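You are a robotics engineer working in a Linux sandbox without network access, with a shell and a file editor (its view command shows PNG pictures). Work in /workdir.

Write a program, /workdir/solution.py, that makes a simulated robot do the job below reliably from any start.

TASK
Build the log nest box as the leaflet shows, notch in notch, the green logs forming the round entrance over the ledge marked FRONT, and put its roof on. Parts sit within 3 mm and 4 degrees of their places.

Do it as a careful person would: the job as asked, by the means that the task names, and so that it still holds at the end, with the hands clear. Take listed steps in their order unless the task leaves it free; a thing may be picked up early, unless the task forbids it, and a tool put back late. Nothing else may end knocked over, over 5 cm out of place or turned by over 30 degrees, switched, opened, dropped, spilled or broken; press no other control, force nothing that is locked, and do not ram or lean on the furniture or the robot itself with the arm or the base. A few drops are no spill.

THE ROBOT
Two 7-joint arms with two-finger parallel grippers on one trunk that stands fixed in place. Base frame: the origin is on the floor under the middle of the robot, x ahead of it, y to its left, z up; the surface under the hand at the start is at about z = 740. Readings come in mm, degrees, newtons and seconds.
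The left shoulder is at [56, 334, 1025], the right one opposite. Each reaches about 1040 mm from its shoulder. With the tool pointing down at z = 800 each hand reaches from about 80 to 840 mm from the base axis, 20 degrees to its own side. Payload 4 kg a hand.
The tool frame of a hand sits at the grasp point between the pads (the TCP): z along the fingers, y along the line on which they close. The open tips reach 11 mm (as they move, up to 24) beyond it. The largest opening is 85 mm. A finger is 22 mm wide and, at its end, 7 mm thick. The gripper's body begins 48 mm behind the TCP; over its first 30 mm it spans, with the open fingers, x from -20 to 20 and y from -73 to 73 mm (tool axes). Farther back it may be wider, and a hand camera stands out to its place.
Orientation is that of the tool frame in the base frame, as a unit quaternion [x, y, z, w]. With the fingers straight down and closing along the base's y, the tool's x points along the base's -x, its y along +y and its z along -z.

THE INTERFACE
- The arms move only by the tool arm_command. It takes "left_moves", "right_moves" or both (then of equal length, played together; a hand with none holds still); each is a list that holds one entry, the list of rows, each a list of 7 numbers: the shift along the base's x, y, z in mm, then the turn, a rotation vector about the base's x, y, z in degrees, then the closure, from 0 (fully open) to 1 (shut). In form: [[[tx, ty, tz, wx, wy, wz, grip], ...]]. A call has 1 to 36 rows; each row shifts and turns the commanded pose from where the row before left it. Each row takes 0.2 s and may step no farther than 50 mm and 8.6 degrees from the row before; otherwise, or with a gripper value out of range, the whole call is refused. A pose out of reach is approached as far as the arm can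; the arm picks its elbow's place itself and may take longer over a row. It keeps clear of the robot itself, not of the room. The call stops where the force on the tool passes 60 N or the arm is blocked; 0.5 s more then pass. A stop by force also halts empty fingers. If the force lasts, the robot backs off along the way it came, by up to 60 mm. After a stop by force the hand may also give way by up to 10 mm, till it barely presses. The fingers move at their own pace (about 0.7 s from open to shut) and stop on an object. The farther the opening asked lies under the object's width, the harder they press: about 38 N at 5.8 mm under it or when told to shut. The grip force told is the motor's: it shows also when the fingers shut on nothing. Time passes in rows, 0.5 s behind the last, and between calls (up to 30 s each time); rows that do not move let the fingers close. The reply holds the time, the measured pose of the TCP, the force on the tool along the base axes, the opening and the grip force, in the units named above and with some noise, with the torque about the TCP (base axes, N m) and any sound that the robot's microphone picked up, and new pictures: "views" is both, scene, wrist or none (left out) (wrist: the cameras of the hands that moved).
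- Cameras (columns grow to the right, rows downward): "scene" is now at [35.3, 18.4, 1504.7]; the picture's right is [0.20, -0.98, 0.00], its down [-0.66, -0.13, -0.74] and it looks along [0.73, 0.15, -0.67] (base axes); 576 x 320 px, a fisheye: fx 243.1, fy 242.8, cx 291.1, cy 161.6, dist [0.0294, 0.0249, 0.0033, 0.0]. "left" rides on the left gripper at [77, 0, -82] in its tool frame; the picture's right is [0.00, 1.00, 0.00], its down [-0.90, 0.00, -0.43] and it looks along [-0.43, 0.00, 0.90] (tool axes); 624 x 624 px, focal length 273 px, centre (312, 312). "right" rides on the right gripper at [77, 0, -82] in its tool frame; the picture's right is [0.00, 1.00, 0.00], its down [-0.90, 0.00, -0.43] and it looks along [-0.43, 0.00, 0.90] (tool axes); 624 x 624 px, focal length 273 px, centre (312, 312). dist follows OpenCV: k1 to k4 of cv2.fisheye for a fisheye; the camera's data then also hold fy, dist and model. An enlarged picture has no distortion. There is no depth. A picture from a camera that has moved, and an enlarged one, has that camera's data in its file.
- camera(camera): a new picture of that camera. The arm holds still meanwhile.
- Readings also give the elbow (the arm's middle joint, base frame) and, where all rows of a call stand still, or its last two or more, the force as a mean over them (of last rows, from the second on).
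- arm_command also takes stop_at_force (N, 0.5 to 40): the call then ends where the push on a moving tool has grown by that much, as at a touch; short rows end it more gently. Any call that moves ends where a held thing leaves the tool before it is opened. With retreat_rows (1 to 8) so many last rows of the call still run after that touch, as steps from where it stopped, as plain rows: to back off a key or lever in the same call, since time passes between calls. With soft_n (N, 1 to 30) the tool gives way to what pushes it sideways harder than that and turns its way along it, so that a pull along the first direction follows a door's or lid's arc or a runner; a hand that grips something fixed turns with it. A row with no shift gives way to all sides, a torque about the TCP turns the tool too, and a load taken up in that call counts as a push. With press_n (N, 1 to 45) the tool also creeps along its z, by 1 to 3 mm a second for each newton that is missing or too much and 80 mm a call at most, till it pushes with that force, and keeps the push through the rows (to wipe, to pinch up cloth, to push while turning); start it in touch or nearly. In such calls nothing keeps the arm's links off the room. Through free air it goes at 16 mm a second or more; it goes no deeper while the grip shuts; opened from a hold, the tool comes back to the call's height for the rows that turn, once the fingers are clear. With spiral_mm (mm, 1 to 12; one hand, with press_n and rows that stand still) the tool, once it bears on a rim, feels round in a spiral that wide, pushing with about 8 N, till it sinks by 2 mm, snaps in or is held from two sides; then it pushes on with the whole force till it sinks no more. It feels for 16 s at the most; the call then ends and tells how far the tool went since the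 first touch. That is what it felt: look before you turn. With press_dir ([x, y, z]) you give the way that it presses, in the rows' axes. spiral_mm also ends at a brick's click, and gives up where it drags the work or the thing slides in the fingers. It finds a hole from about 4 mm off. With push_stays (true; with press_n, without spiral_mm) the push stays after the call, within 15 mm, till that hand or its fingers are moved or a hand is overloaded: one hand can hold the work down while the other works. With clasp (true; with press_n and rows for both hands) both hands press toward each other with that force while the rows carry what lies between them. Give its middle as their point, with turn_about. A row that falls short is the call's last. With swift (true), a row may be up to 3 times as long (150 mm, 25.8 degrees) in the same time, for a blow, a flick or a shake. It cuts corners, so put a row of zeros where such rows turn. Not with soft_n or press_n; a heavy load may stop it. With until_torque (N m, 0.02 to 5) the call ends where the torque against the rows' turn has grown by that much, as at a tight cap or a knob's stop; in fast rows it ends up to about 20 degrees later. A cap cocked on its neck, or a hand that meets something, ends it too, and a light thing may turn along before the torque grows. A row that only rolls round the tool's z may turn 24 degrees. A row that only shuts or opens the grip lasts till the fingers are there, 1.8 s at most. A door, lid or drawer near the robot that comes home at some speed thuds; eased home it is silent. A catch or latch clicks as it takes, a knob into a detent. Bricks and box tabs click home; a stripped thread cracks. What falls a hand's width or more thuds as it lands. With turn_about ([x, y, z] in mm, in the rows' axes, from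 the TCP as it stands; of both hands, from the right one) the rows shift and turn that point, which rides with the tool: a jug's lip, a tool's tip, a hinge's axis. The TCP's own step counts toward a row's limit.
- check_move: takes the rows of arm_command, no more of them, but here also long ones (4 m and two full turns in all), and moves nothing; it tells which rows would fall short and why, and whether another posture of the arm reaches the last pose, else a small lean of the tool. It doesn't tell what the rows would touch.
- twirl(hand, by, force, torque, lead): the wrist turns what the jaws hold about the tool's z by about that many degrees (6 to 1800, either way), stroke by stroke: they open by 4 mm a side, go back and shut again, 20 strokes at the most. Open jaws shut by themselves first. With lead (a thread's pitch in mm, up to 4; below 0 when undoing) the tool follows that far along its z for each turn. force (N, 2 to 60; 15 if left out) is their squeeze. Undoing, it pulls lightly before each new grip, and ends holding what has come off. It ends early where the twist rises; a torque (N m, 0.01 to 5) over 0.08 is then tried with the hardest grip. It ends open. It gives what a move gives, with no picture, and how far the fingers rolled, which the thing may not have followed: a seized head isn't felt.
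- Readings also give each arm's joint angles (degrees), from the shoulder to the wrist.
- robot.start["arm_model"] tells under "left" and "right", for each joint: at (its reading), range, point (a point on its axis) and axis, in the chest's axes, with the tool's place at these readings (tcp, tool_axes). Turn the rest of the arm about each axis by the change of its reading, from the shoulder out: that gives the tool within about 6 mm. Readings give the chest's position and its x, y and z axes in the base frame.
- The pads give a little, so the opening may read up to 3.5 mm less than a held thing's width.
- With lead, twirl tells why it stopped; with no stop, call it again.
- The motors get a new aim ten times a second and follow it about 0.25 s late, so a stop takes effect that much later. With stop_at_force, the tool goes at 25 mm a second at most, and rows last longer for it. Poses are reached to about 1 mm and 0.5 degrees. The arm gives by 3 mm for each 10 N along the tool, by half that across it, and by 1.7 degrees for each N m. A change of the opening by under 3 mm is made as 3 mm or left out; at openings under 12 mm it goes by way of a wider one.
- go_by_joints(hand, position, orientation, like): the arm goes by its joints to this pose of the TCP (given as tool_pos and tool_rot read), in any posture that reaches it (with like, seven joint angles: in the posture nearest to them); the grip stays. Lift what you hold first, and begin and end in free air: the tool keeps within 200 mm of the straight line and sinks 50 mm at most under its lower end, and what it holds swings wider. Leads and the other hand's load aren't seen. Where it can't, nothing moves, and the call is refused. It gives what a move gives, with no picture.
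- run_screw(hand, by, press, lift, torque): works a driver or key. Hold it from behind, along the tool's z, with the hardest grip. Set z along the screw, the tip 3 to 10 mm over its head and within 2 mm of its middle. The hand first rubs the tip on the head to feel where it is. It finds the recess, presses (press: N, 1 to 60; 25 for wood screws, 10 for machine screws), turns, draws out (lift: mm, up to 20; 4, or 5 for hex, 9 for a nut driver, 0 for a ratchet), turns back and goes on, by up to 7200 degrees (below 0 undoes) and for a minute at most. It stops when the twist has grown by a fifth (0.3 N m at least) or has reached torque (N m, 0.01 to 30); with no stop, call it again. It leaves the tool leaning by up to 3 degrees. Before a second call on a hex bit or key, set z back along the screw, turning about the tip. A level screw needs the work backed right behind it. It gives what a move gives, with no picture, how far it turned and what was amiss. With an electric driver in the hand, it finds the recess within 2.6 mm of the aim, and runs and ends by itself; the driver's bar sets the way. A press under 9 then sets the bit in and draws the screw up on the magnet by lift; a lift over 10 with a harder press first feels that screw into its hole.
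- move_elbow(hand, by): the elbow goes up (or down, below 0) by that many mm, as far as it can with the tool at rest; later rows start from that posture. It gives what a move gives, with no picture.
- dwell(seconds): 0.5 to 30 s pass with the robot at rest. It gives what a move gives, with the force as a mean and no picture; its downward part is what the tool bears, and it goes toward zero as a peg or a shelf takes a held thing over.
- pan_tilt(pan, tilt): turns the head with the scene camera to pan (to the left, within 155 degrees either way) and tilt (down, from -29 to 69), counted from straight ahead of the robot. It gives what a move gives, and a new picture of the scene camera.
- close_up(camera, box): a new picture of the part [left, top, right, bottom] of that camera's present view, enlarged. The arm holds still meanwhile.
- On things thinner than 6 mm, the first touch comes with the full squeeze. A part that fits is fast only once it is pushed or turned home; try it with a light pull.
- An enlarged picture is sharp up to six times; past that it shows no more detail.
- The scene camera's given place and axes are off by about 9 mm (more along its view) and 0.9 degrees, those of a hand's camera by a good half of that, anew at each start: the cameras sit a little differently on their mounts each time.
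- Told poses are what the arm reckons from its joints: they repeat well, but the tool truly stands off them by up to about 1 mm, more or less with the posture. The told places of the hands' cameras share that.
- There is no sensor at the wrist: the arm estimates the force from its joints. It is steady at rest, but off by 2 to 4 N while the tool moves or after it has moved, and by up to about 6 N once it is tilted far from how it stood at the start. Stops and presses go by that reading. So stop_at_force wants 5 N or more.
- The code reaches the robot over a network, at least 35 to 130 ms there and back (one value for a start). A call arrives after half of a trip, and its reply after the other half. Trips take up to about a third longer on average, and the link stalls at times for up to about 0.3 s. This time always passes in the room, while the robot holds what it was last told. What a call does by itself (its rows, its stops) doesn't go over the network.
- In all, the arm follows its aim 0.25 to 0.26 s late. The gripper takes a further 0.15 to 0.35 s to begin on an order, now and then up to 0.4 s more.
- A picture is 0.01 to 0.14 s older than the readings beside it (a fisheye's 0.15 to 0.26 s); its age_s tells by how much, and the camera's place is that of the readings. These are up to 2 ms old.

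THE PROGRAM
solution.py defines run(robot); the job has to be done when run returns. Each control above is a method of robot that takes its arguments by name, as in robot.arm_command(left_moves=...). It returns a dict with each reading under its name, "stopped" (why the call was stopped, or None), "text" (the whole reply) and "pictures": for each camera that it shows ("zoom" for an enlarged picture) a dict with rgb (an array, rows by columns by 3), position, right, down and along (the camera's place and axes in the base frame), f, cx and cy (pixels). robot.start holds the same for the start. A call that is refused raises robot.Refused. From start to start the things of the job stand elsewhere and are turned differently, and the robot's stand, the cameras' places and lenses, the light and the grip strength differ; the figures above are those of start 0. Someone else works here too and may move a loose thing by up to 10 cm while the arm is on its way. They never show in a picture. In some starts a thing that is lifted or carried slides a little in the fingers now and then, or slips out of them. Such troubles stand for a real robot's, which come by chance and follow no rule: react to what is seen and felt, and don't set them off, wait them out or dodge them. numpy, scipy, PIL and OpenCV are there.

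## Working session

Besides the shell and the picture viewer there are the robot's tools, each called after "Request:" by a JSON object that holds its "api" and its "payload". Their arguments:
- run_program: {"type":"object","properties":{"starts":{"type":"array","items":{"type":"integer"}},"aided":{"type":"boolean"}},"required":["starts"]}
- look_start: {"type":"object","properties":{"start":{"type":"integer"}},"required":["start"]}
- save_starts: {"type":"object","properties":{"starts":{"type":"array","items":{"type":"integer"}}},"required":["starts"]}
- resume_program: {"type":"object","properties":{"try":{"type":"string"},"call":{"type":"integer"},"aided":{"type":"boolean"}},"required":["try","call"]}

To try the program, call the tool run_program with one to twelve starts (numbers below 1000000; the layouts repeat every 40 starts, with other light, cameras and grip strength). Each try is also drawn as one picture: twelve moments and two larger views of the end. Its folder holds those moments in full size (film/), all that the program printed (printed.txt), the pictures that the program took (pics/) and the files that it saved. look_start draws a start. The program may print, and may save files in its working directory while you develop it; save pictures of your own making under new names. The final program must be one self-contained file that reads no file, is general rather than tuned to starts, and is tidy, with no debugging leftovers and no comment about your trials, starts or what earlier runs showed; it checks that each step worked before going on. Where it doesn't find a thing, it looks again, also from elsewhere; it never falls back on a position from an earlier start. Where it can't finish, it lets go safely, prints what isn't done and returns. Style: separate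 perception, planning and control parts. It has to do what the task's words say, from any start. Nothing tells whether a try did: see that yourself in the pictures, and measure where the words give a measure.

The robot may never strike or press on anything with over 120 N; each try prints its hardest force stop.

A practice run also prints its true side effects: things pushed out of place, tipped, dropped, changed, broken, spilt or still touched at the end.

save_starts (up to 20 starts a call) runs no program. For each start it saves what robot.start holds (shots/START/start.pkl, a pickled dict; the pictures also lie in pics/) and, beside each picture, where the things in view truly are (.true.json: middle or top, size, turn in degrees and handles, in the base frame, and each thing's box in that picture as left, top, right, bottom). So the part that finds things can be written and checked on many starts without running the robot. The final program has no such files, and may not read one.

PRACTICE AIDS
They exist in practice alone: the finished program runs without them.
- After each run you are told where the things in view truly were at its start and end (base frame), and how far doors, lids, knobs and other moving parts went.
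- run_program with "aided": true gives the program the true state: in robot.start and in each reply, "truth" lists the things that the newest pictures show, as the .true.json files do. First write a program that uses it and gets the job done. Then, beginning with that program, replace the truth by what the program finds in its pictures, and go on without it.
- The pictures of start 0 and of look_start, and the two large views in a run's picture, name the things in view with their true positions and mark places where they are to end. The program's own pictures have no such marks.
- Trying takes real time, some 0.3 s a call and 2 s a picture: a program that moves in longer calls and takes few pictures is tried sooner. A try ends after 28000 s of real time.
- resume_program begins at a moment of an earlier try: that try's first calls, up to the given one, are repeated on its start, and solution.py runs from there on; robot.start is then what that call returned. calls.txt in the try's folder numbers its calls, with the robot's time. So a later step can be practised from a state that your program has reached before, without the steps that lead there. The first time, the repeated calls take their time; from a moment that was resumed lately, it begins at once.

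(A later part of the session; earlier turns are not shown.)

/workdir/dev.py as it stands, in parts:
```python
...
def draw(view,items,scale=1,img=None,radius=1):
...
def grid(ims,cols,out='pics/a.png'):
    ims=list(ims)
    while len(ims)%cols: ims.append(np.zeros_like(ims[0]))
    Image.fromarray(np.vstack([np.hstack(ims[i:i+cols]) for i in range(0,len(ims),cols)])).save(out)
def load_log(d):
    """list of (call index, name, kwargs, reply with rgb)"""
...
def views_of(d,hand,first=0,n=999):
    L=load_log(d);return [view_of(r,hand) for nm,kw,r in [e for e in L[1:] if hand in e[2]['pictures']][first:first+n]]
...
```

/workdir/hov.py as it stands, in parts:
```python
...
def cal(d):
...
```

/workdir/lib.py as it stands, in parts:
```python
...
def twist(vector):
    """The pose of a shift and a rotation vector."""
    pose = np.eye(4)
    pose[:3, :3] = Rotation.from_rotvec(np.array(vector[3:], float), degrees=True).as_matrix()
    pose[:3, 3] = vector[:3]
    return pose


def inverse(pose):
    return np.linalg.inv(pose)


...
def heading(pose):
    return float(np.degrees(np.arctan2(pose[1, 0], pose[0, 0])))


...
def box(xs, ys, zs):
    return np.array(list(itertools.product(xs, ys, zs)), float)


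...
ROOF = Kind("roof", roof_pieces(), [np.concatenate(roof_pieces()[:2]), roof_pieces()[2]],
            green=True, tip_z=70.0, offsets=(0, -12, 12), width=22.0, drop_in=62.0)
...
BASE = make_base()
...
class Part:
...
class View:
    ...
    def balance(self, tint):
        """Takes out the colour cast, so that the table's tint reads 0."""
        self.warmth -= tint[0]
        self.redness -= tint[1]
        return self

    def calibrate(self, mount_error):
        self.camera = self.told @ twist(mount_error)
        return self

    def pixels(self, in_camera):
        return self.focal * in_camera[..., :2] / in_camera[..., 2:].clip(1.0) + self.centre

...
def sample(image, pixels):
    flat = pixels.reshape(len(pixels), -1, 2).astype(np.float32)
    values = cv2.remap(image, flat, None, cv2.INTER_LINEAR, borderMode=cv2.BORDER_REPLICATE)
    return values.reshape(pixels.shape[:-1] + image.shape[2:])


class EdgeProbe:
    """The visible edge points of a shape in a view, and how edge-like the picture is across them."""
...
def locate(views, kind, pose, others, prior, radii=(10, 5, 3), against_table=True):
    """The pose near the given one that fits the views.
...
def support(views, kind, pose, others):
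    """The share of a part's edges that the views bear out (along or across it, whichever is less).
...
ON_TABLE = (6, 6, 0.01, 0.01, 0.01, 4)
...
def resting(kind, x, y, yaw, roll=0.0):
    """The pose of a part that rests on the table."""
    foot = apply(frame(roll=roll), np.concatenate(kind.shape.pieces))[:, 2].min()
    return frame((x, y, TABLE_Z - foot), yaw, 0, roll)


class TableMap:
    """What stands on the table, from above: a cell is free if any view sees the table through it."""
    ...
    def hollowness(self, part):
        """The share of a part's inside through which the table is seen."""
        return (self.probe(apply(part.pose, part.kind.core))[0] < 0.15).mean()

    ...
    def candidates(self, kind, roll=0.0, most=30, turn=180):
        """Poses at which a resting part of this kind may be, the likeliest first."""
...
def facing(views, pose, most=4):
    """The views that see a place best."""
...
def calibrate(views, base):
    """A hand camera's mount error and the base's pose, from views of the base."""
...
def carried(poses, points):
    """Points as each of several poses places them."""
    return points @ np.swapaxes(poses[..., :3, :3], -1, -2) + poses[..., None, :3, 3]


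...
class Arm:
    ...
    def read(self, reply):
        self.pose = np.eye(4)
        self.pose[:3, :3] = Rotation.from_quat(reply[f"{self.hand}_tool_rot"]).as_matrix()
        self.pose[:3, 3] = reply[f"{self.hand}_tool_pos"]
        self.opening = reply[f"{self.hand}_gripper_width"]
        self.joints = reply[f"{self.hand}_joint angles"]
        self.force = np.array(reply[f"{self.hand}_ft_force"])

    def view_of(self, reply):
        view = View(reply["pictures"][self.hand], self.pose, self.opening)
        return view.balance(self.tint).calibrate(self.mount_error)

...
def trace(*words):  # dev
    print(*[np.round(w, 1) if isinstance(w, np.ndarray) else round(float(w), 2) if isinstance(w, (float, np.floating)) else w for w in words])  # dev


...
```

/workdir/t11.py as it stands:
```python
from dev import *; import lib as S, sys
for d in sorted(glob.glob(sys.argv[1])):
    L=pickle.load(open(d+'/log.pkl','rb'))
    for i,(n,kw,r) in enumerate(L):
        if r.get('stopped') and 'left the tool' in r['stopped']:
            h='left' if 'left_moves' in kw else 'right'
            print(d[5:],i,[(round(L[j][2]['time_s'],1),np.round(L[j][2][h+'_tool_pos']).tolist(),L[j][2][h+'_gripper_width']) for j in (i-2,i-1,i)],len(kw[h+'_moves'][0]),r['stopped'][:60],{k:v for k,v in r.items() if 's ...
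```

```bash
cd /workdir && cat > ev.sh <<'E'
# notable events of a run batch
for d in runs/$1_*; do echo "== $d $(tail -1 $d/printed.txt | cut -c1-80)"; grep -E "DROPPED|found|gone|PUT|borne|spiral|relay|grip True|set True|${2:-XXXX}" $d/trace.txt | cut -c1-${3:-130}; done
E
sh ev.sh 010 | grep -v "found missing {}" | head -150; python3 t11.py 'runs/010*' | cut -c1-170
```

```text
== runs/010_start0 Not finished: no part within reach
77 DROPPED at [ 569.1 -154.9  818.7]
83 found wall log [ 573. -131.] 3; missing {}
== runs/010_start41 Not finished: stopped in row 8 (right hand): it sank and bears again, or is held
41   set True [ 0.2  0.5  5.5 -0.2 -0.1  0. ] [ 0.1 -0.4 -2.5]
42   borne [ 0.3  0.3  0.2 -0.2 -0.1  0. ] [-5.2 -2.5 10.8]
192   set True [-1.   0.9  5.8 -0.   0.3 -0.1] [ 0.   0.3 -0.3]
193   borne [-0.6  0.5  5.5 -0.1  0.2 -0. ] [-1.1 -1.2 10.5]
194   spiral [-1.3  0.9  5.8 -0.1 -0.4 -0.6] [-0.2  1.4  4.5]
194 PUT BACK
197   set True [ 0.7  0.4  5.5  0.2 -0.1  0.1] [-0.7  0.7 -0.6]
198   borne [ 0.7  0.3  5.3  0.1 -0.3  0.2] [-3.8  1.2  9.9]
199   spiral [-0.2  0.4  3.3 -0.1 -0.5 -0.3] [-2.1 -2.   7.5]
208   set True [ 0.5 -0.  14.6  0.1  0.1 -0.1] [-0.6  1.4  0. ]
209   borne [ 0.7 -0.  14.4 -0.1 -0.1 -0.1] [-0.9  0.9 10.1]
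== runs/010_start42 
31 found wall log [798. 174.] 0; missing {}
90 DROPPED at [587.6 374.6 815.7]
96 found wall log [589. 379.] 4; missing {}
193 DROPPED at [ 568.  -328.9  835.7]
200 found gable [ 580. -332.] -9; missing {}
== runs/010_start43 Not finished: too many attempts
40   set True [ 7.  -0.  24.7  0.2 -0.1 -0. ] [ 0.1  0.7 -1.7]
41   borne [ 4.9  0.5 20.4  0.3  0.1  0.1] [-4.5  3.8 10.9]
42 DROPPED at [656.9  -1.9 813.7]
49 found missing {'wall log': 1}
55 found missing {'wall log': 1}
61 found wall log [ 453. -568.] 90; missing {}
69   set True [ 0.5  0.9 31.6  0.3 -0.   0. ] [-0.1 -0.3 -0.4]
70   borne [ 0.7  1.5 31.6  0.5 -0.1  0.1] [-2.1  1.9 11. ]
71   spiral [ 2.1 -0.  31.   0.1 -0.5  0.7] [-2.7 -1.4  5.7]
71 PUT BACK
83   set True [ 0.9  1.  31.8  0.  -0.1 -0.2] [-0.5 -0.1  2.4]
84   borne [ 1.   0.9 31.8  0.3 -0.2 -0.1] [-2.1  1.  10.6]
85   spiral [ 1.5 -0.3 31.3  0.2 -0.8 -0.5] [-2. -2.  6.]
85 PUT BACK
97   set True [ 0.6  0.7 31.3  0.2 -0.2 -0. ] [-0.9  1.3 -0.6]
98   borne [ 0.9  1.  31.3  0.2 -0.2  0. ] [-2.5  3.5 10.5]
99   spiral [ 0.4  0.5 30.9  0.3 -0.9 -0.7] [-2.8 -2.2  6.4]
99 PUT BACK
111   set True [ 0.7  0.3 33.8 -0.1 -0.3  0.1] [0.  0.9 0.6]
112   borne [ 0.6  0.3 33.7  0.1 -0.2  0.2] [-2.6  3.1 11. ]
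113   spiral [-1.2  0.6 32.9  0.3 -0.6 -1.2] [-1.3 -3.5  6.8]
113 PUT BACK
125   set True [-0.3  0.9 31.7  0.3  0.1 -0.5] [ 0.3  0.1 -0.5]
126   borne [-0.   1.2 31.8  0.2 -0.  -0.1] [-2.4  0.4 10.3]
127   spiral [ 1.   0.2 31.4  0.3 -0.5  0.3] [-2.1 -1.4  7.4]
127 PUT BACK
139   set True [-0.1  1.1 31.7  0.3  0.1 -0. ] [-1.7  0.1  1.6]
140   borne [ 0.1  1.1 31.4  0.  -0.2  0.1] [-2.9  1.5 10.4]
141   spiral [ 1.   0.5 31.1  0.2 -0.8 -1.4] [-2.9 -0.8  8.3]
141 PUT BACK
153   set True [-0.4  0.6 31.8  0.1 -0.   0.1] [-1.4 -0.1  1.6]
154   borne [-0.3  0.6 31.6  0.3  0.   0.3] [-1.7  1.8 10.8]
155   spiral [ 0.5 -0.5 31.2  0.1 -0.6  0.1] [-2.8 -2.3  6.9]
155 PUT BACK
== runs/010_start45 Not finished: stopped in row 8 (right hand): it sank and bears again, or is held
77 DROPPED at [607.9 261.4 826.2]
83 found wall log [598. 330.] -6; missing {}
99   set True [ 1.8  0.4  9.   0.  -0.6  0. ] [0.5 0.7 0.6]
100   borne [ 2.3 -0.4  4.3 -0.1 -0.2 -0.2] [-0.8  1.1  9.6]
101   spiral [ 2.8  2.3  4.1 -0.1 -0.9  0.8] [-0.6  1.   8.5]
112   spiral [-3.7 -2.  -0.8  0.1  2.7  0.4] [ 1.1 -0.4  7. ]
121   set True [ 2.6 -1.6  7.1 -0.2 -0.   0.1] [-1.7 -0.6  0.9]
122   borne [ 2.7 -2.1  6.7 -0.4 -0.  -0. ] [-1.1 -1.3 10.3]
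== runs/010_start46 
60 found wall log [525. 137.] 1; missing {}
== runs/010_start47 
61 relay right [ 693.6 -223.8] [  4.9  10.  180. ] 36.0
68 found green log, hole up [ 746. -224.] 5; missing {}
68 relay right [ 745.7 -224.1] [  5.2  10.  180. ] 36.0
141   set True [-0.2  0.7  0.6 -0.1 -0.   0. ] [0.3 0.3 0. ]
142   borne [ 1.2  0.   0.4 -0.3 -0.1 -0. ] [-1.5  1.4 10. ]
182 relay right [ 583.9 -410.3] [  0.4   0.  180. ] 36.0
== runs/010_start48 Not finished: too many attempts
58 found wall log [698. 208.] 1; missing {}
74 DROPPED at [620.3 103.3 852.3]
81 found missing {'wall log': 1}
87 found wall log [596. 140.] 10; missing {}
94 found missing {'wall log': 1}
100 found wall log [596. 139.] 11; missing {}
107 found missing {'wall log': 1}
113 found wall log [596. 139.] 11; missing {}
120 found missing {'wall log': 1}
126 found wall log [595. 142.] 11; missing {}
133 found missing {'wall log': 1}
139 found wall log [596. 140.] 10; missing {}
146 found missing {'wall log': 1}
152 found wall log [596. 139.] 11; missing {}
159 found missing {'wall log': 1}
165 found wall log [596. 139.] 11; missing {}
172 found missing {'wall log': 1}
178 found wall log [596. 139.] 10; missing {}
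== runs/010_start49 
== runs/010_start50 Not finished: stopped in row 8 (right hand): it sank and bears again, or is held
23 found missing {'roof': 1}
29 found missing {'roof': 1}
35 found missing {'roof': 1}
41 found missing {'roof': 1}
47 found roof [ 819. -345.] -9; missing {}
== runs/010_start51 Not finished: stopped in row 8 (left hand): it sank and bears again, or is held 
137   spiral [ 1.2  0.5  4.7 -0.3 -0.6  0.8] [-0.4 -1.1  5.6]
137 PUT BACK
140   set True [ 0.4  0.1  4.6 -0.  -0.3  0.1] [-2.  -0.6  0.6]
141   borne [ 0.9  0.1  4.4 -0.  -0.3  0.1] [-4.7 -1.9 10.9]
142   spiral [ 0.6  1.8  2.5  0.  -0.7 -0.8] [-2.4 -4.9  6.1]
151   set True [ 0.8 -0.4  7.6 -0.3 -0.6 -0.3] [-2.1 -0.8  1.5]
152   borne [ 1.5 -1.1  6.9 -0.3 -0.7 -0.3] [-3.2 -0.8 10. ]
== runs/010_start52 
23 found missing {'roof': 1}
29 found missing {'roof': 1}
35 found roof [ 806. -289.] 1; missing {}
109   spiral [ 1.8 -0.1  3.9  0.1 -0.3  0.7] [0.3 4.2 6.9]
138   set True [ 0.4 -0.2  8.8  0.1 -0.   0. ] [-1.5  2.1 -0.1]
139   borne [ 1.1 -0.2  3.9 -0.1 -0.2 -0.1] [-1.8  2.5 10.8]
177   set True [ 0.4 -0.5  5.7 -0.3 -0.  -0.3] [-2.7  1.4 -0.2]
178   borne [ 1.3 -0.5  0.1 -0.3 -0.1 -0.3] [-2.8  1.9 11.4]
010_start0 77 [(204.3, [568.0, -155.0, 773.0], 35.5), (205.7, [568.0, -155.0, 773.0], 20.0), (207.5, [569.0, -155.0, 819.0], 0.0)] 6 stopped in row 6 (right hand): the he
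010_start42 90 [(222.3, [588.0, 374.0, 772.0], 36.0), (223.6, [588.0, 375.0, 772.0], 20.1), (225.1, [588.0, 375.0, 816.0], 0.0)] 6 stopped in row 6 (left hand): the held 
010_start42 193 [(457.0, [568.0, -329.0, 790.0], 36.0), (458.2, [567.0, -330.0, 789.0], 20.1), (460.3, [568.0, -329.0, 836.0], 0.0)] 6 stopped in row 6 (left hand): the h
010_start43 42 [(118.0, [658.0, -4.0, 815.0], 19.2), (120.2, [658.0, -2.0, 811.0], 19.2), (137.2, [657.0, -2.0, 814.0], 0.0)] 8 stopped in row 8 (left hand): the held thi
010_start45 77 [(204.2, [593.0, 357.0, 773.0], 20.0), (206.1, [594.0, 357.0, 819.0], 20.0), (207.8, [608.0, 261.0, 826.0], 0.0)] 15 stopped in row 5 (left hand): the held
010_start48 74 [(189.8, [533.0, 197.0, 774.0], 20.0), (191.7, [534.0, 196.0, 820.0], 20.0), (193.9, [620.0, 103.0, 852.0], 0.0)] 17 stopped in row 9 (right hand): the hel
```

```bash
cd /workdir && for s in 41 43 45 50 51 52; do echo == $s; awk '/step|relay/{hdr=$0} /hover/{h=$0} /set /{ split($0,a,"["); gsub("]","",a[2]); split(a[2],b," "); if (b[3]>2.6 || $3=="True") {print substr(hdr,1,90); sub(/hover \[[^]]*\]/,"",h); print substr(h,1,70); print $0}}' runs/010_start$s/trace.txt | head -${n:-15}; done; tail -8 runs/010_start50/trace.txt
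```

```text
== 41
33 step 2, front wall log right [530.  205.1] [  7.5  10.  180. ] 36.0
40    in hand [-0.6 -0.7 -1.6  0.2  0.1  0.1] 0.69 [ 13.  66. -50.  56
41   set True [ 0.2  0.5  5.5 -0.2 -0.1  0. ] [ 0.1 -0.4 -2.5]
184 step 10, front gable right [ 554.8 -446. ] [-17.  10. 180.] 36.0
191    in hand [-0.4 -0.3 -7.   0.1 -0.8  0.2] 0.92 [ 12.  64. -76.  4
192   set True [-1.   0.9  5.8 -0.   0.3 -0.1] [ 0.   0.3 -0.3]
184 step 10, front gable right [ 554.8 -446. ] [-17.  10. 180.] 36.0
196    in hand [-0.2  0.9 -7.2 -0.3  0.   0.3] 0.83 [-42.  48. -47. 10
197   set True [ 0.7  0.4  5.5  0.2 -0.1  0.1] [-0.7  0.7 -0.6]
201 step 10, front gable right [ 554.3 -446.7] [-17.  10. 180.] 36.0
207    in hand [-0.4 -0.1 -7.9 -0.  -1.4  0.2] 0.91 [ 13.  63. -70.  4
208   set True [ 0.5 -0.  14.6  0.1  0.1 -0.1] [-0.6  1.4  0. ]
== 43
32 step 2, front wall log left [770.7 142.8] [-14.8  10.  180. ] 36.0
39    in hand [-6.   1.1  1.5  0.1 -0.7  2.2] 0.6 [ 18.  61. -18.  51.
40   set True [ 7.  -0.  24.7  0.2 -0.1 -0. ] [ 0.1  0.7 -1.7]
61 step 2, front wall log left [591.2 153.5] [  1.2  10.  180. ] 36.0
68    in hand [-0.   0.5 -2.1 -0.  -0.7  0.4] 0.8 [ 17.  62. -20.  50.
69   set True [ 0.5  0.9 31.6  0.3 -0.   0. ] [-0.1 -0.3 -0.4]
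76 step 2, front wall log left [589.7 153.9] [  1.2  10.  180. ] 36.0
82    in hand [ 0.3  0.8 -2.3 -0.2 -0.9  0.1] 0.79 [ 17.  62. -21.  50
83   set True [ 0.9  1.  31.8  0.  -0.1 -0.2] [-0.5 -0.1  2.4]
90 step 2, front wall log left [590.7 154.8] [  1.  10. 180.] 36.0
96    in hand [-0.   0.2 -1.7 -0.1 -0.4  0.4] 0.78 [ 17.  62. -22.  50
97   set True [ 0.6  0.7 31.3  0.2 -0.2 -0. ] [-0.9  1.3 -0.6]
104 step 2, front wall log left [591.2 155.8] [  0.9  10.  180. ] 36.0
110    in hand [-1.5  0.9 -2.8 -0.1  0.6  0.6] 0.75 [ 16.  62. -23.  5
111   set True [ 0.7  0.3 33.8 -0.1 -0.3  0.1] [0.  0.9 0.6]
== 45
23 step 2, back wall log right [695.   68.2] [  4.8  30.  180. ] 31.0
29    in hand [-1.2 -0.5 -3.7  0.2  2.4 -0.2] 0.72 [ -3.  83. -78.  30
30   set False [ 0.3 -0.8  3.1  0.1 -0.5  0. ] [-1.7 -1.1  5.4]
92 step 5, left wall log left [840.6 267.2] [ -2.2  20.  180. ] 36.0
98    in hand [-0.1  0.4  1.2  0.4  5.6  0.7] 0.74 [ 44.  56.  34.  59
99   set True [ 1.8  0.4  9.   0.  -0.6  0. ] [0.5 0.7 0.6]
103 step 5, right wall log right [ 565.6 -301.9] [ -5.5  10.  180. ] 36.0
110    in hand [ 0.1 -1.1 -2.7  0.4 -1.5 -0.3] 0.67 [  3.  62. -49.  5
111   set False [ 1.   0.4  4.3 -0.  -0.8 -0.2] [-2.3 -0.2  6.5]
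114 step 6, back wall log right [787.3 149.3] [  1.5  45.  180. ] 36.0
120    in hand [-3.2 -0.9  3.3 -0.   2.  -0.5] 0.72 [ -8.  85. -90.  3
121   set True [ 2.6 -1.6  7.1 -0.2 -0.   0.1] [-1.7 -0.6  0.9]
== 50
47 step 2, back wall log right [546.1  95.7] [ -9.5  20.  180. ] 36.0
53    in hand [ 1.9  0.4 -2.2  0.1 -1.1 -0.2] 0.8 [  1.  74. -57.  39.
54   set False [-0.6 -0.5  5.4  0.1  0.1  0.3] [-2.5 -3.1  9. ]
== 51
129 step 7, right wall log left [745.8 468. ] [  5.5  10.  180. ] 36.0
135    in hand [-0.  -0.2 -5.8  0.1 -0.3  0.3] 0.79 [ 40.  52.  30.  5
136   set False [-0.   0.2  5.  -0.1  0.   0.1] [-1.8 -0.8  8.9]
129 step 7, right wall log left [745.8 468. ] [  5.5  10.  180. ] 36.0
139    in hand [ 0.2 -0.2 -5.4 -0.   0.6  0.3] 0.84 [ -3.  61.  22.  5
140   set True [ 0.4  0.1  4.6 -0.  -0.3  0.1] [-2.  -0.6  0.6]
144 step 7, right wall log left [745.8 468.3] [  5.5  10.  180. ] 36.0
150    in hand [ 0.3 -0.5 -2.1 -0.2 -1.   0.1] 0.71 [ 38.  51.  24.  5
151   set True [ 0.8 -0.4  7.6 -0.3 -0.6 -0.3] [-2.1 -0.8  1.5]
== 52
101 step 5, right wall log left [582.9 475.8] [  5.9  10.  180. ] 36.0
107    in hand [ 0.3  0.  -4.4 -0.1 -1.   0. ] 0.72 [ 45.  62.  33.  4
108   set False [ 0.9 -0.5  4.1  0.3  0.1  0. ] [-1.2  1.8  6.7]
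130 step 7, left wall log left [520.6 341.9] [ -0.9  -0.  180. ] 36.0
137    in hand [ 0.2 -0.2 -3.6  1.2 -0.4 -0.1] 0.76 [ 34.  58.  31.  4
138   set True [ 0.4 -0.2  8.8  0.1 -0.   0. ] [-1.5  2.1 -0.1]
169 step 9, left wall log left [756.3 374.2] [  2.  10. 180.] 31.0
176    in hand [-0.1  0.1 -1.   0.3  0.   0.5] 0.75 [ 41.  50.  36.  5
177   set True [ 0.4 -0.5  5.7 -0.3 -0.  -0.3] [-2.7  1.4 -0.2]
47 found roof [ 819. -345.] -9; missing {}
47 step 2, back wall log right [546.1  95.7] [ -9.5  20.  180. ] 36.0
48   look 0.69 [-0.3  0.9  0.2]
49   look 0.71 [-0.2  0.2 -0. ]
51   gripped [ 0.1  1.6  0.  -0.   0.  -0.6] 0.81
51   grip False 20.1 [ 0.8 -0.1  0.4  0.3 -0.1 -0. ] [-1.  -3.2  2.1]
53   hover [-0.6 -0.2  0.2  0.1  0.1  0.2] in hand [ 1.9  0.4 -2.2  0.1 -1.1 -0.2] 0.8 [  1.  74. -57.  39.  36.  73.  61.]
54   set False [-0.6 -0.5  5.4  0.1  0.1  0.3] [-2.5 -3.1  9. ]
```

```bash
cd /workdir && cat > hov2.py <<'E'
# pairs of (grip view, hover view) with the in-hand pose and what the touch told
from hov import *
def pairs(d):
    L=load_log(d);C=cal(d);out=[];lines=open(d+'/trace.txt').read().split('\n');cur=None
    for l in lines:
        m=re.match(r'(\d+) (step.*|relay) (left|right) \[(.*?)\] \[(.*?)\]',l)
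        if m: name,h,xy,ang=m[2],m[3],np.array(m[4].split(),float),np.array(m[5].split(),float);looks=[];first=True
        if '  look' in l: looks.append(int(l.split()[0]))
        if '  grip ' in l: g=int(l.split()[0])
        if '  hover' in l and name!='relay':
            i=int(l.split()[0]);kind=S.ROOF if 'roof' in name else S.GABLE if 'gable' in name else S.HOLE_UP if 'hole up' in name else S.HOLE_DOWN if 'hole down' in name else S.WALL
            mk=lambda j:view_of(L[j][2],h).balance(C[h][0]).calibrate(C[h][1])
            p=S.resting(kind,*xy,ang[0])
            for j in looks[-2:]: p=S.locate([mk(j)],kind,p,[],S.ON_TABLE)
            cur=dict(name=d[9:]+':%d'%i,kind=kind.name,d=d,h=h,g=g,i=i,pose=p,felt=[],C=C[h],rg=L[g][2],ri=L[i][2]);out.append(cur)
        m=re.match(r'\d+ +(set \w+|borne|spiral) \[(.*?)\] \[(.*?)\]',l)
        if m and cur and name!='relay': cur['felt'].append((m[1],float(m[2].split()[2]),float(m[3].split()[2])))
    return out
def vw(c,k): return view_of(c['r'+k],c['h']).balance(c['C'][0]).calibrate(c['C'][1])
KN={k.name:k for k in S.KINDS}
if __name__=='__main__':
    pickle.dump([c for d in sorted(glob.glob(sys.argv[1])) for c in pairs(d)],open('pairs.pkl','wb'))
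E
time python3 hov2.py 'runs/010*' && cat > t15.py <<'E'
from hov2 import *
Q=pickle.load(open('pairs.pkl','rb'));print(len(Q))
ims=[]
for n in sys.argv[1:]:
    c=[c for c in Q if c['name']=='start'+n][0]
    ims+= [np.ascontiguousarray(vw(c,k).rgb.astype(np.uint8)[60:600,212:412]) for k in 'gi']
grid([cv2.resize(i,None,fx=1.0,fy=1.0) for i in ims],len(ims))
E
python3 t15.py 43:39 45:98 45:120 51:135
```

```text
172
real	0m52.663s
user	0m58.882s
sys	0m0.867s
```

View /workdir/pics/a.png

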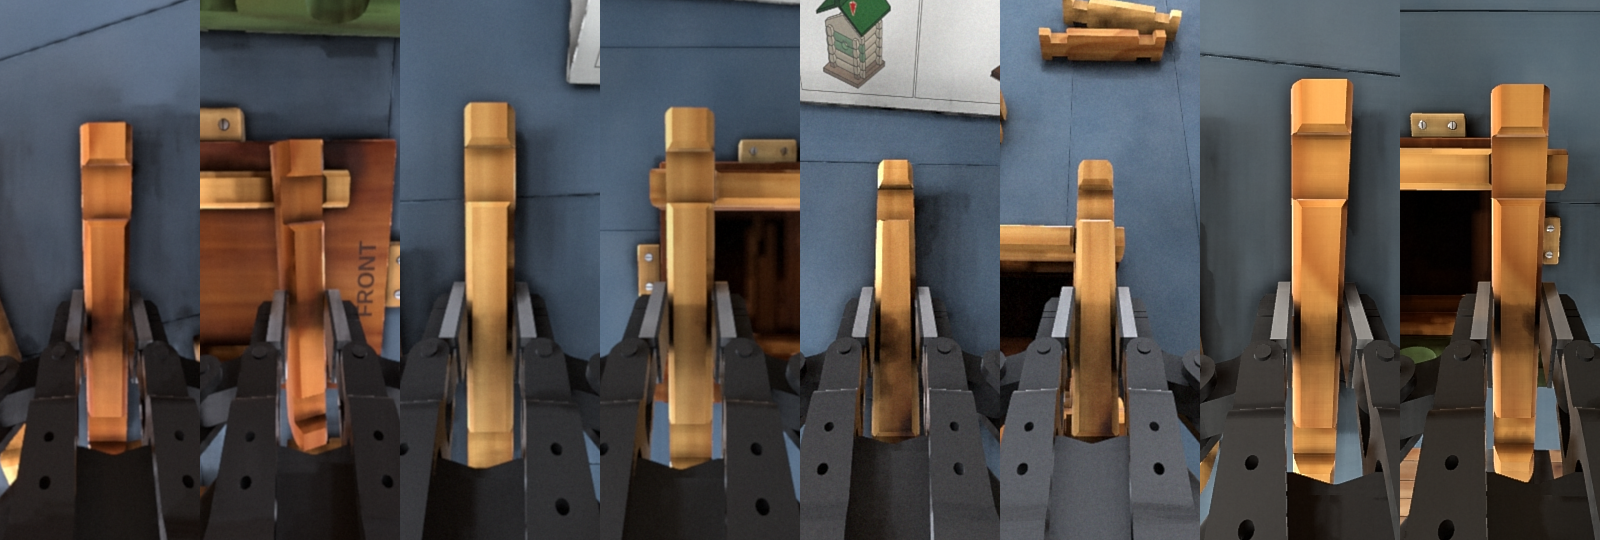

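```bash
cd /workdir && cat > t16.py <<'E'
from hov2 import *
from lib import *
import time
Q=pickle.load(open('pairs.pkl','rb'))
def slide(before, after, kind, pose, R=4, px=.02, pp=.02, cap=.25):
    was = EdgeProbe(before, kind.shape, pose, [], R)
    relative = inverse(before.camera) @ pose
    after.camera, after.tool, after.gripper = before.camera, before.tool, before.gripper
    now = EdgeProbe(after, kind.shape, pose, [], R + 24)
    def standard(p):
        p = np.sqrt(np.minimum(p, cap)); p = p - p.mean(axis=-1, keepdims=True)
        return p / np.sqrt((p ** 2).sum(axis=-1, keepdims=True) + 0.02)
    windows = np.lib.stride_tricks.sliding_window_view(now.strength, len(was.offsets), axis=1)
    ref = standard(was.strength)
    match = np.einsum("ik,isk->is", ref, standard(windows))
    w = np.where(was.lengthwise, 1 / was.lengthwise.sum(), 1 / (~was.lengthwise).sum()); w /= w @ (ref ** 2).sum(1)
    def score(X):
        T = np.array([relative @ twist((x, 0, z, 0, p, 0)) for x, z, p in X])
        sh = ((before.pixels(carried(T, was.points)) - was.pixels) * was.normals).sum(axis=-1)
        v = sample(match.astype(np.float32), np.stack([2 * sh + 48, np.broadcast_to(np.arange(len(match)), sh.shape)], -1))
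        return v @ w
    X = box(np.arange(-6, 6.1, 1), np.arange(-16, 2.1, 1), np.arange(-6, 6.1, 1))
    for it in range(2):
        s = score(X); b = (s - px * np.abs(X[:, 0]) - pp * np.abs(X[:, 2])).argmax(); x = X[b]
        X = x + box(*[np.arange(-1, 1.01, .25)] * 3)
    return x, s[b], score([(0, 0, 0)])[0]
if __name__=='__main__':
    A=[]
    for c in Q:
        if not c['felt']: continue
        x,s,s0=slide(vw(c,'g'),vw(c,'i'),KN[c['kind']],c['pose']);f=c['felt'][:2];z=[a for a in f if a[0]!='spiral'][-1]
        A.append([*x,s,s0,z[1]])
        if np.abs(x).max()>1 or z[1]>2.4 or s<.55: print(c['name'],c['kind'],x,round(s,2),round(s0,2),f)
    A=np.array(A);ok=A[:,5]<1.5;print(ok.sum(),A[ok].mean(0),A[ok].std(0),np.percentile(A[ok,3],[0,5,50]))
E
time python3 t16.py
```

```text
start0:30 wall log [ 0.   -2.5  -0.25] 0.67 0.4 [('set False', 2.4, 5.6)]
start0:146 wall log [ 0.   -1.75  0.  ] 0.73 0.6 [('set False', 2.1, 5.4)]
start41:191 gable [ 0.25 -4.    0.  ] 0.83 0.44 [('set True', 5.8, -0.3), ('borne', 5.5, 10.5)]
start41:196 gable [ 0.  -4.5  0. ] 0.75 0.38 [('set True', 5.5, -0.6), ('borne', 5.3, 9.9)]
start41:207 gable [ 0.25 -3.75  0.  ] 0.68 0.4 [('set True', 14.6, 0.0), ('borne', 14.4, 10.1)]
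start42:120 wall log [-0.25 -3.5   1.  ] 0.6 0.18 [('set False', 2.6, 5.2)]
start43:39 wall log [-2.75 -8.    0.  ] 0.24 0.13 [('set True', 24.7, -1.7), ('borne', 20.4, 10.9)]
start43:68 wall log [-0.25  0.75  0.  ] 0.76 0.74 [('set True', 31.6, -0.4), ('borne', 31.6, 11.0)]
start43:82 wall log [-0.25  0.    0.  ] 0.78 0.74 [('set True', 31.8, 2.4), ('borne', 31.8, 10.6)]
start43:96 wall log [0. 0. 0.] 0.77 0.77 [('set True', 31.3, -0.6), ('borne', 31.3, 10.5)]
start43:110 wall log [-1.75 -1.75  0.25] 0.68 0.28 [('set True', 33.8, 0.6), ('borne', 33.7, 11.0)]
start43:115 wall log [-1.75 -1.    0.  ] 0.71 0.35 [('set False', 1.6, 5.9)]
start43:124 wall log [0. 0. 0.] 0.71 0.71 [('set True', 31.7, -0.5), ('borne', 31.8, 10.3)]
start43:138 wall log [0. 0. 0.] 0.75 0.75 [('set True', 31.7, 1.6), ('borne', 31.4, 10.4)]
start43:152 wall log [-0.25  0.5   0.  ] 0.74 0.68 [('set True', 31.8, 1.6), ('borne', 31.6, 10.8)]
start45:29 wall log [ 0.   -3.    1.75] 0.67 0.25 [('set False', 3.1, 5.4)]
start45:98 wall log [ 0.  -4.5  0. ] 0.69 0.28 [('set True', 9.0, 0.6), ('borne', 4.3, 9.6)]
start45:110 wall log [0. 0. 0.] 0.82 0.82 [('set False', 4.3, 6.5), ('spiral', -0.8, 7.0)]
start45:120 wall log [0. 0. 0.] 0.68 0.68 [('set True', 7.1, 0.9), ('borne', 6.7, 10.3)]
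start50:53 wall log [0. 0. 0.] 0.76 0.76 [('set False', 5.4, 9.0)]
start51:135 wall log [ 0. -5.  0.] 0.72 0.16 [('set False', 5.0, 8.9), ('spiral', 4.7, 5.6)]
start51:139 wall log [ 0.   -4.75  0.5 ] 0.71 0.22 [('set True', 4.6, 0.6), ('borne', 4.4, 10.9)]
start51:150 wall log [0. 0. 0.] 0.81 0.81 [('set True', 7.6, 1.5), ('borne', 6.9, 10.0)]
start52:107 wall log [ 0. -4.  0.] 0.71 0.38 [('set False', 4.1, 6.7), ('spiral', 3.9, 6.9)]
start52:137 wall log [ 0.   -3.75  0.  ] 0.69 0.32 [('set True', 8.8, -0.1), ('borne', 3.9, 10.8)]
147 [ 0.01 -0.03 -0.01  0.77  0.77  0.29] [0.09 0.17 0.1  0.08 0.08 0.37] [0.57 0.64 0.77]
real	0m22.854s
user	0m39.300s
sys	0m1.423s
```

```bash
cd /workdir
cat > t17.py <<'E'
from hov import *
from lib import *
ims=[]
for st in (50,52):
    d=f'runs/010_start{st}';C=cal(d)
    V=[v.balance(C[h][0]).calibrate(C[h][1]) for h in C for v in views_of(d,h,0,10)]
    T=TableMap(V);base=Part(BASE,C['left'][2])
    for pose in T.candidates(ROOF)[:3]:
        vs=facing(V,pose,3);p=Part(ROOF,pose);h0=T.hollowness(p)
        p.pose=locate(vs,ROOF,pose,[base],ON_TABLE,(8,5,3))
        print(st,pose[:2,3],heading(pose),h0,'->',p.pose[:2,3],heading(p.pose),support(vs,ROOF,p.pose,[base]),T.hollowness(p))
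    pose=T.candidates(ROOF)[0];vs=facing(V,pose,3);q=locate(vs,ROOF,pose,[base],ON_TABLE,(8,5,3))
    ims+=[draw(v,[(ROOF.shape,q,[])]) for v in vs[:2]]
grid(ims,2)
E
python3 t17.py
```

```text
50 [ 837. -348.] -8.0 0.08168761220825853 -> [ 831.53 -347.07] -9.140263445997494 0.24836159 0.04398563734290844
52 [ 825. -288.] 4.0 0.08527827648114901 -> [ 828.67 -289.04] 0.8461039206531847 0.21710502 0.09874326750448834
52 [558. 717.] 88.0 0.026032315978456014 -> [552.79 714.79] 90.05418824152497 0.17500313 0.03411131059245961
```

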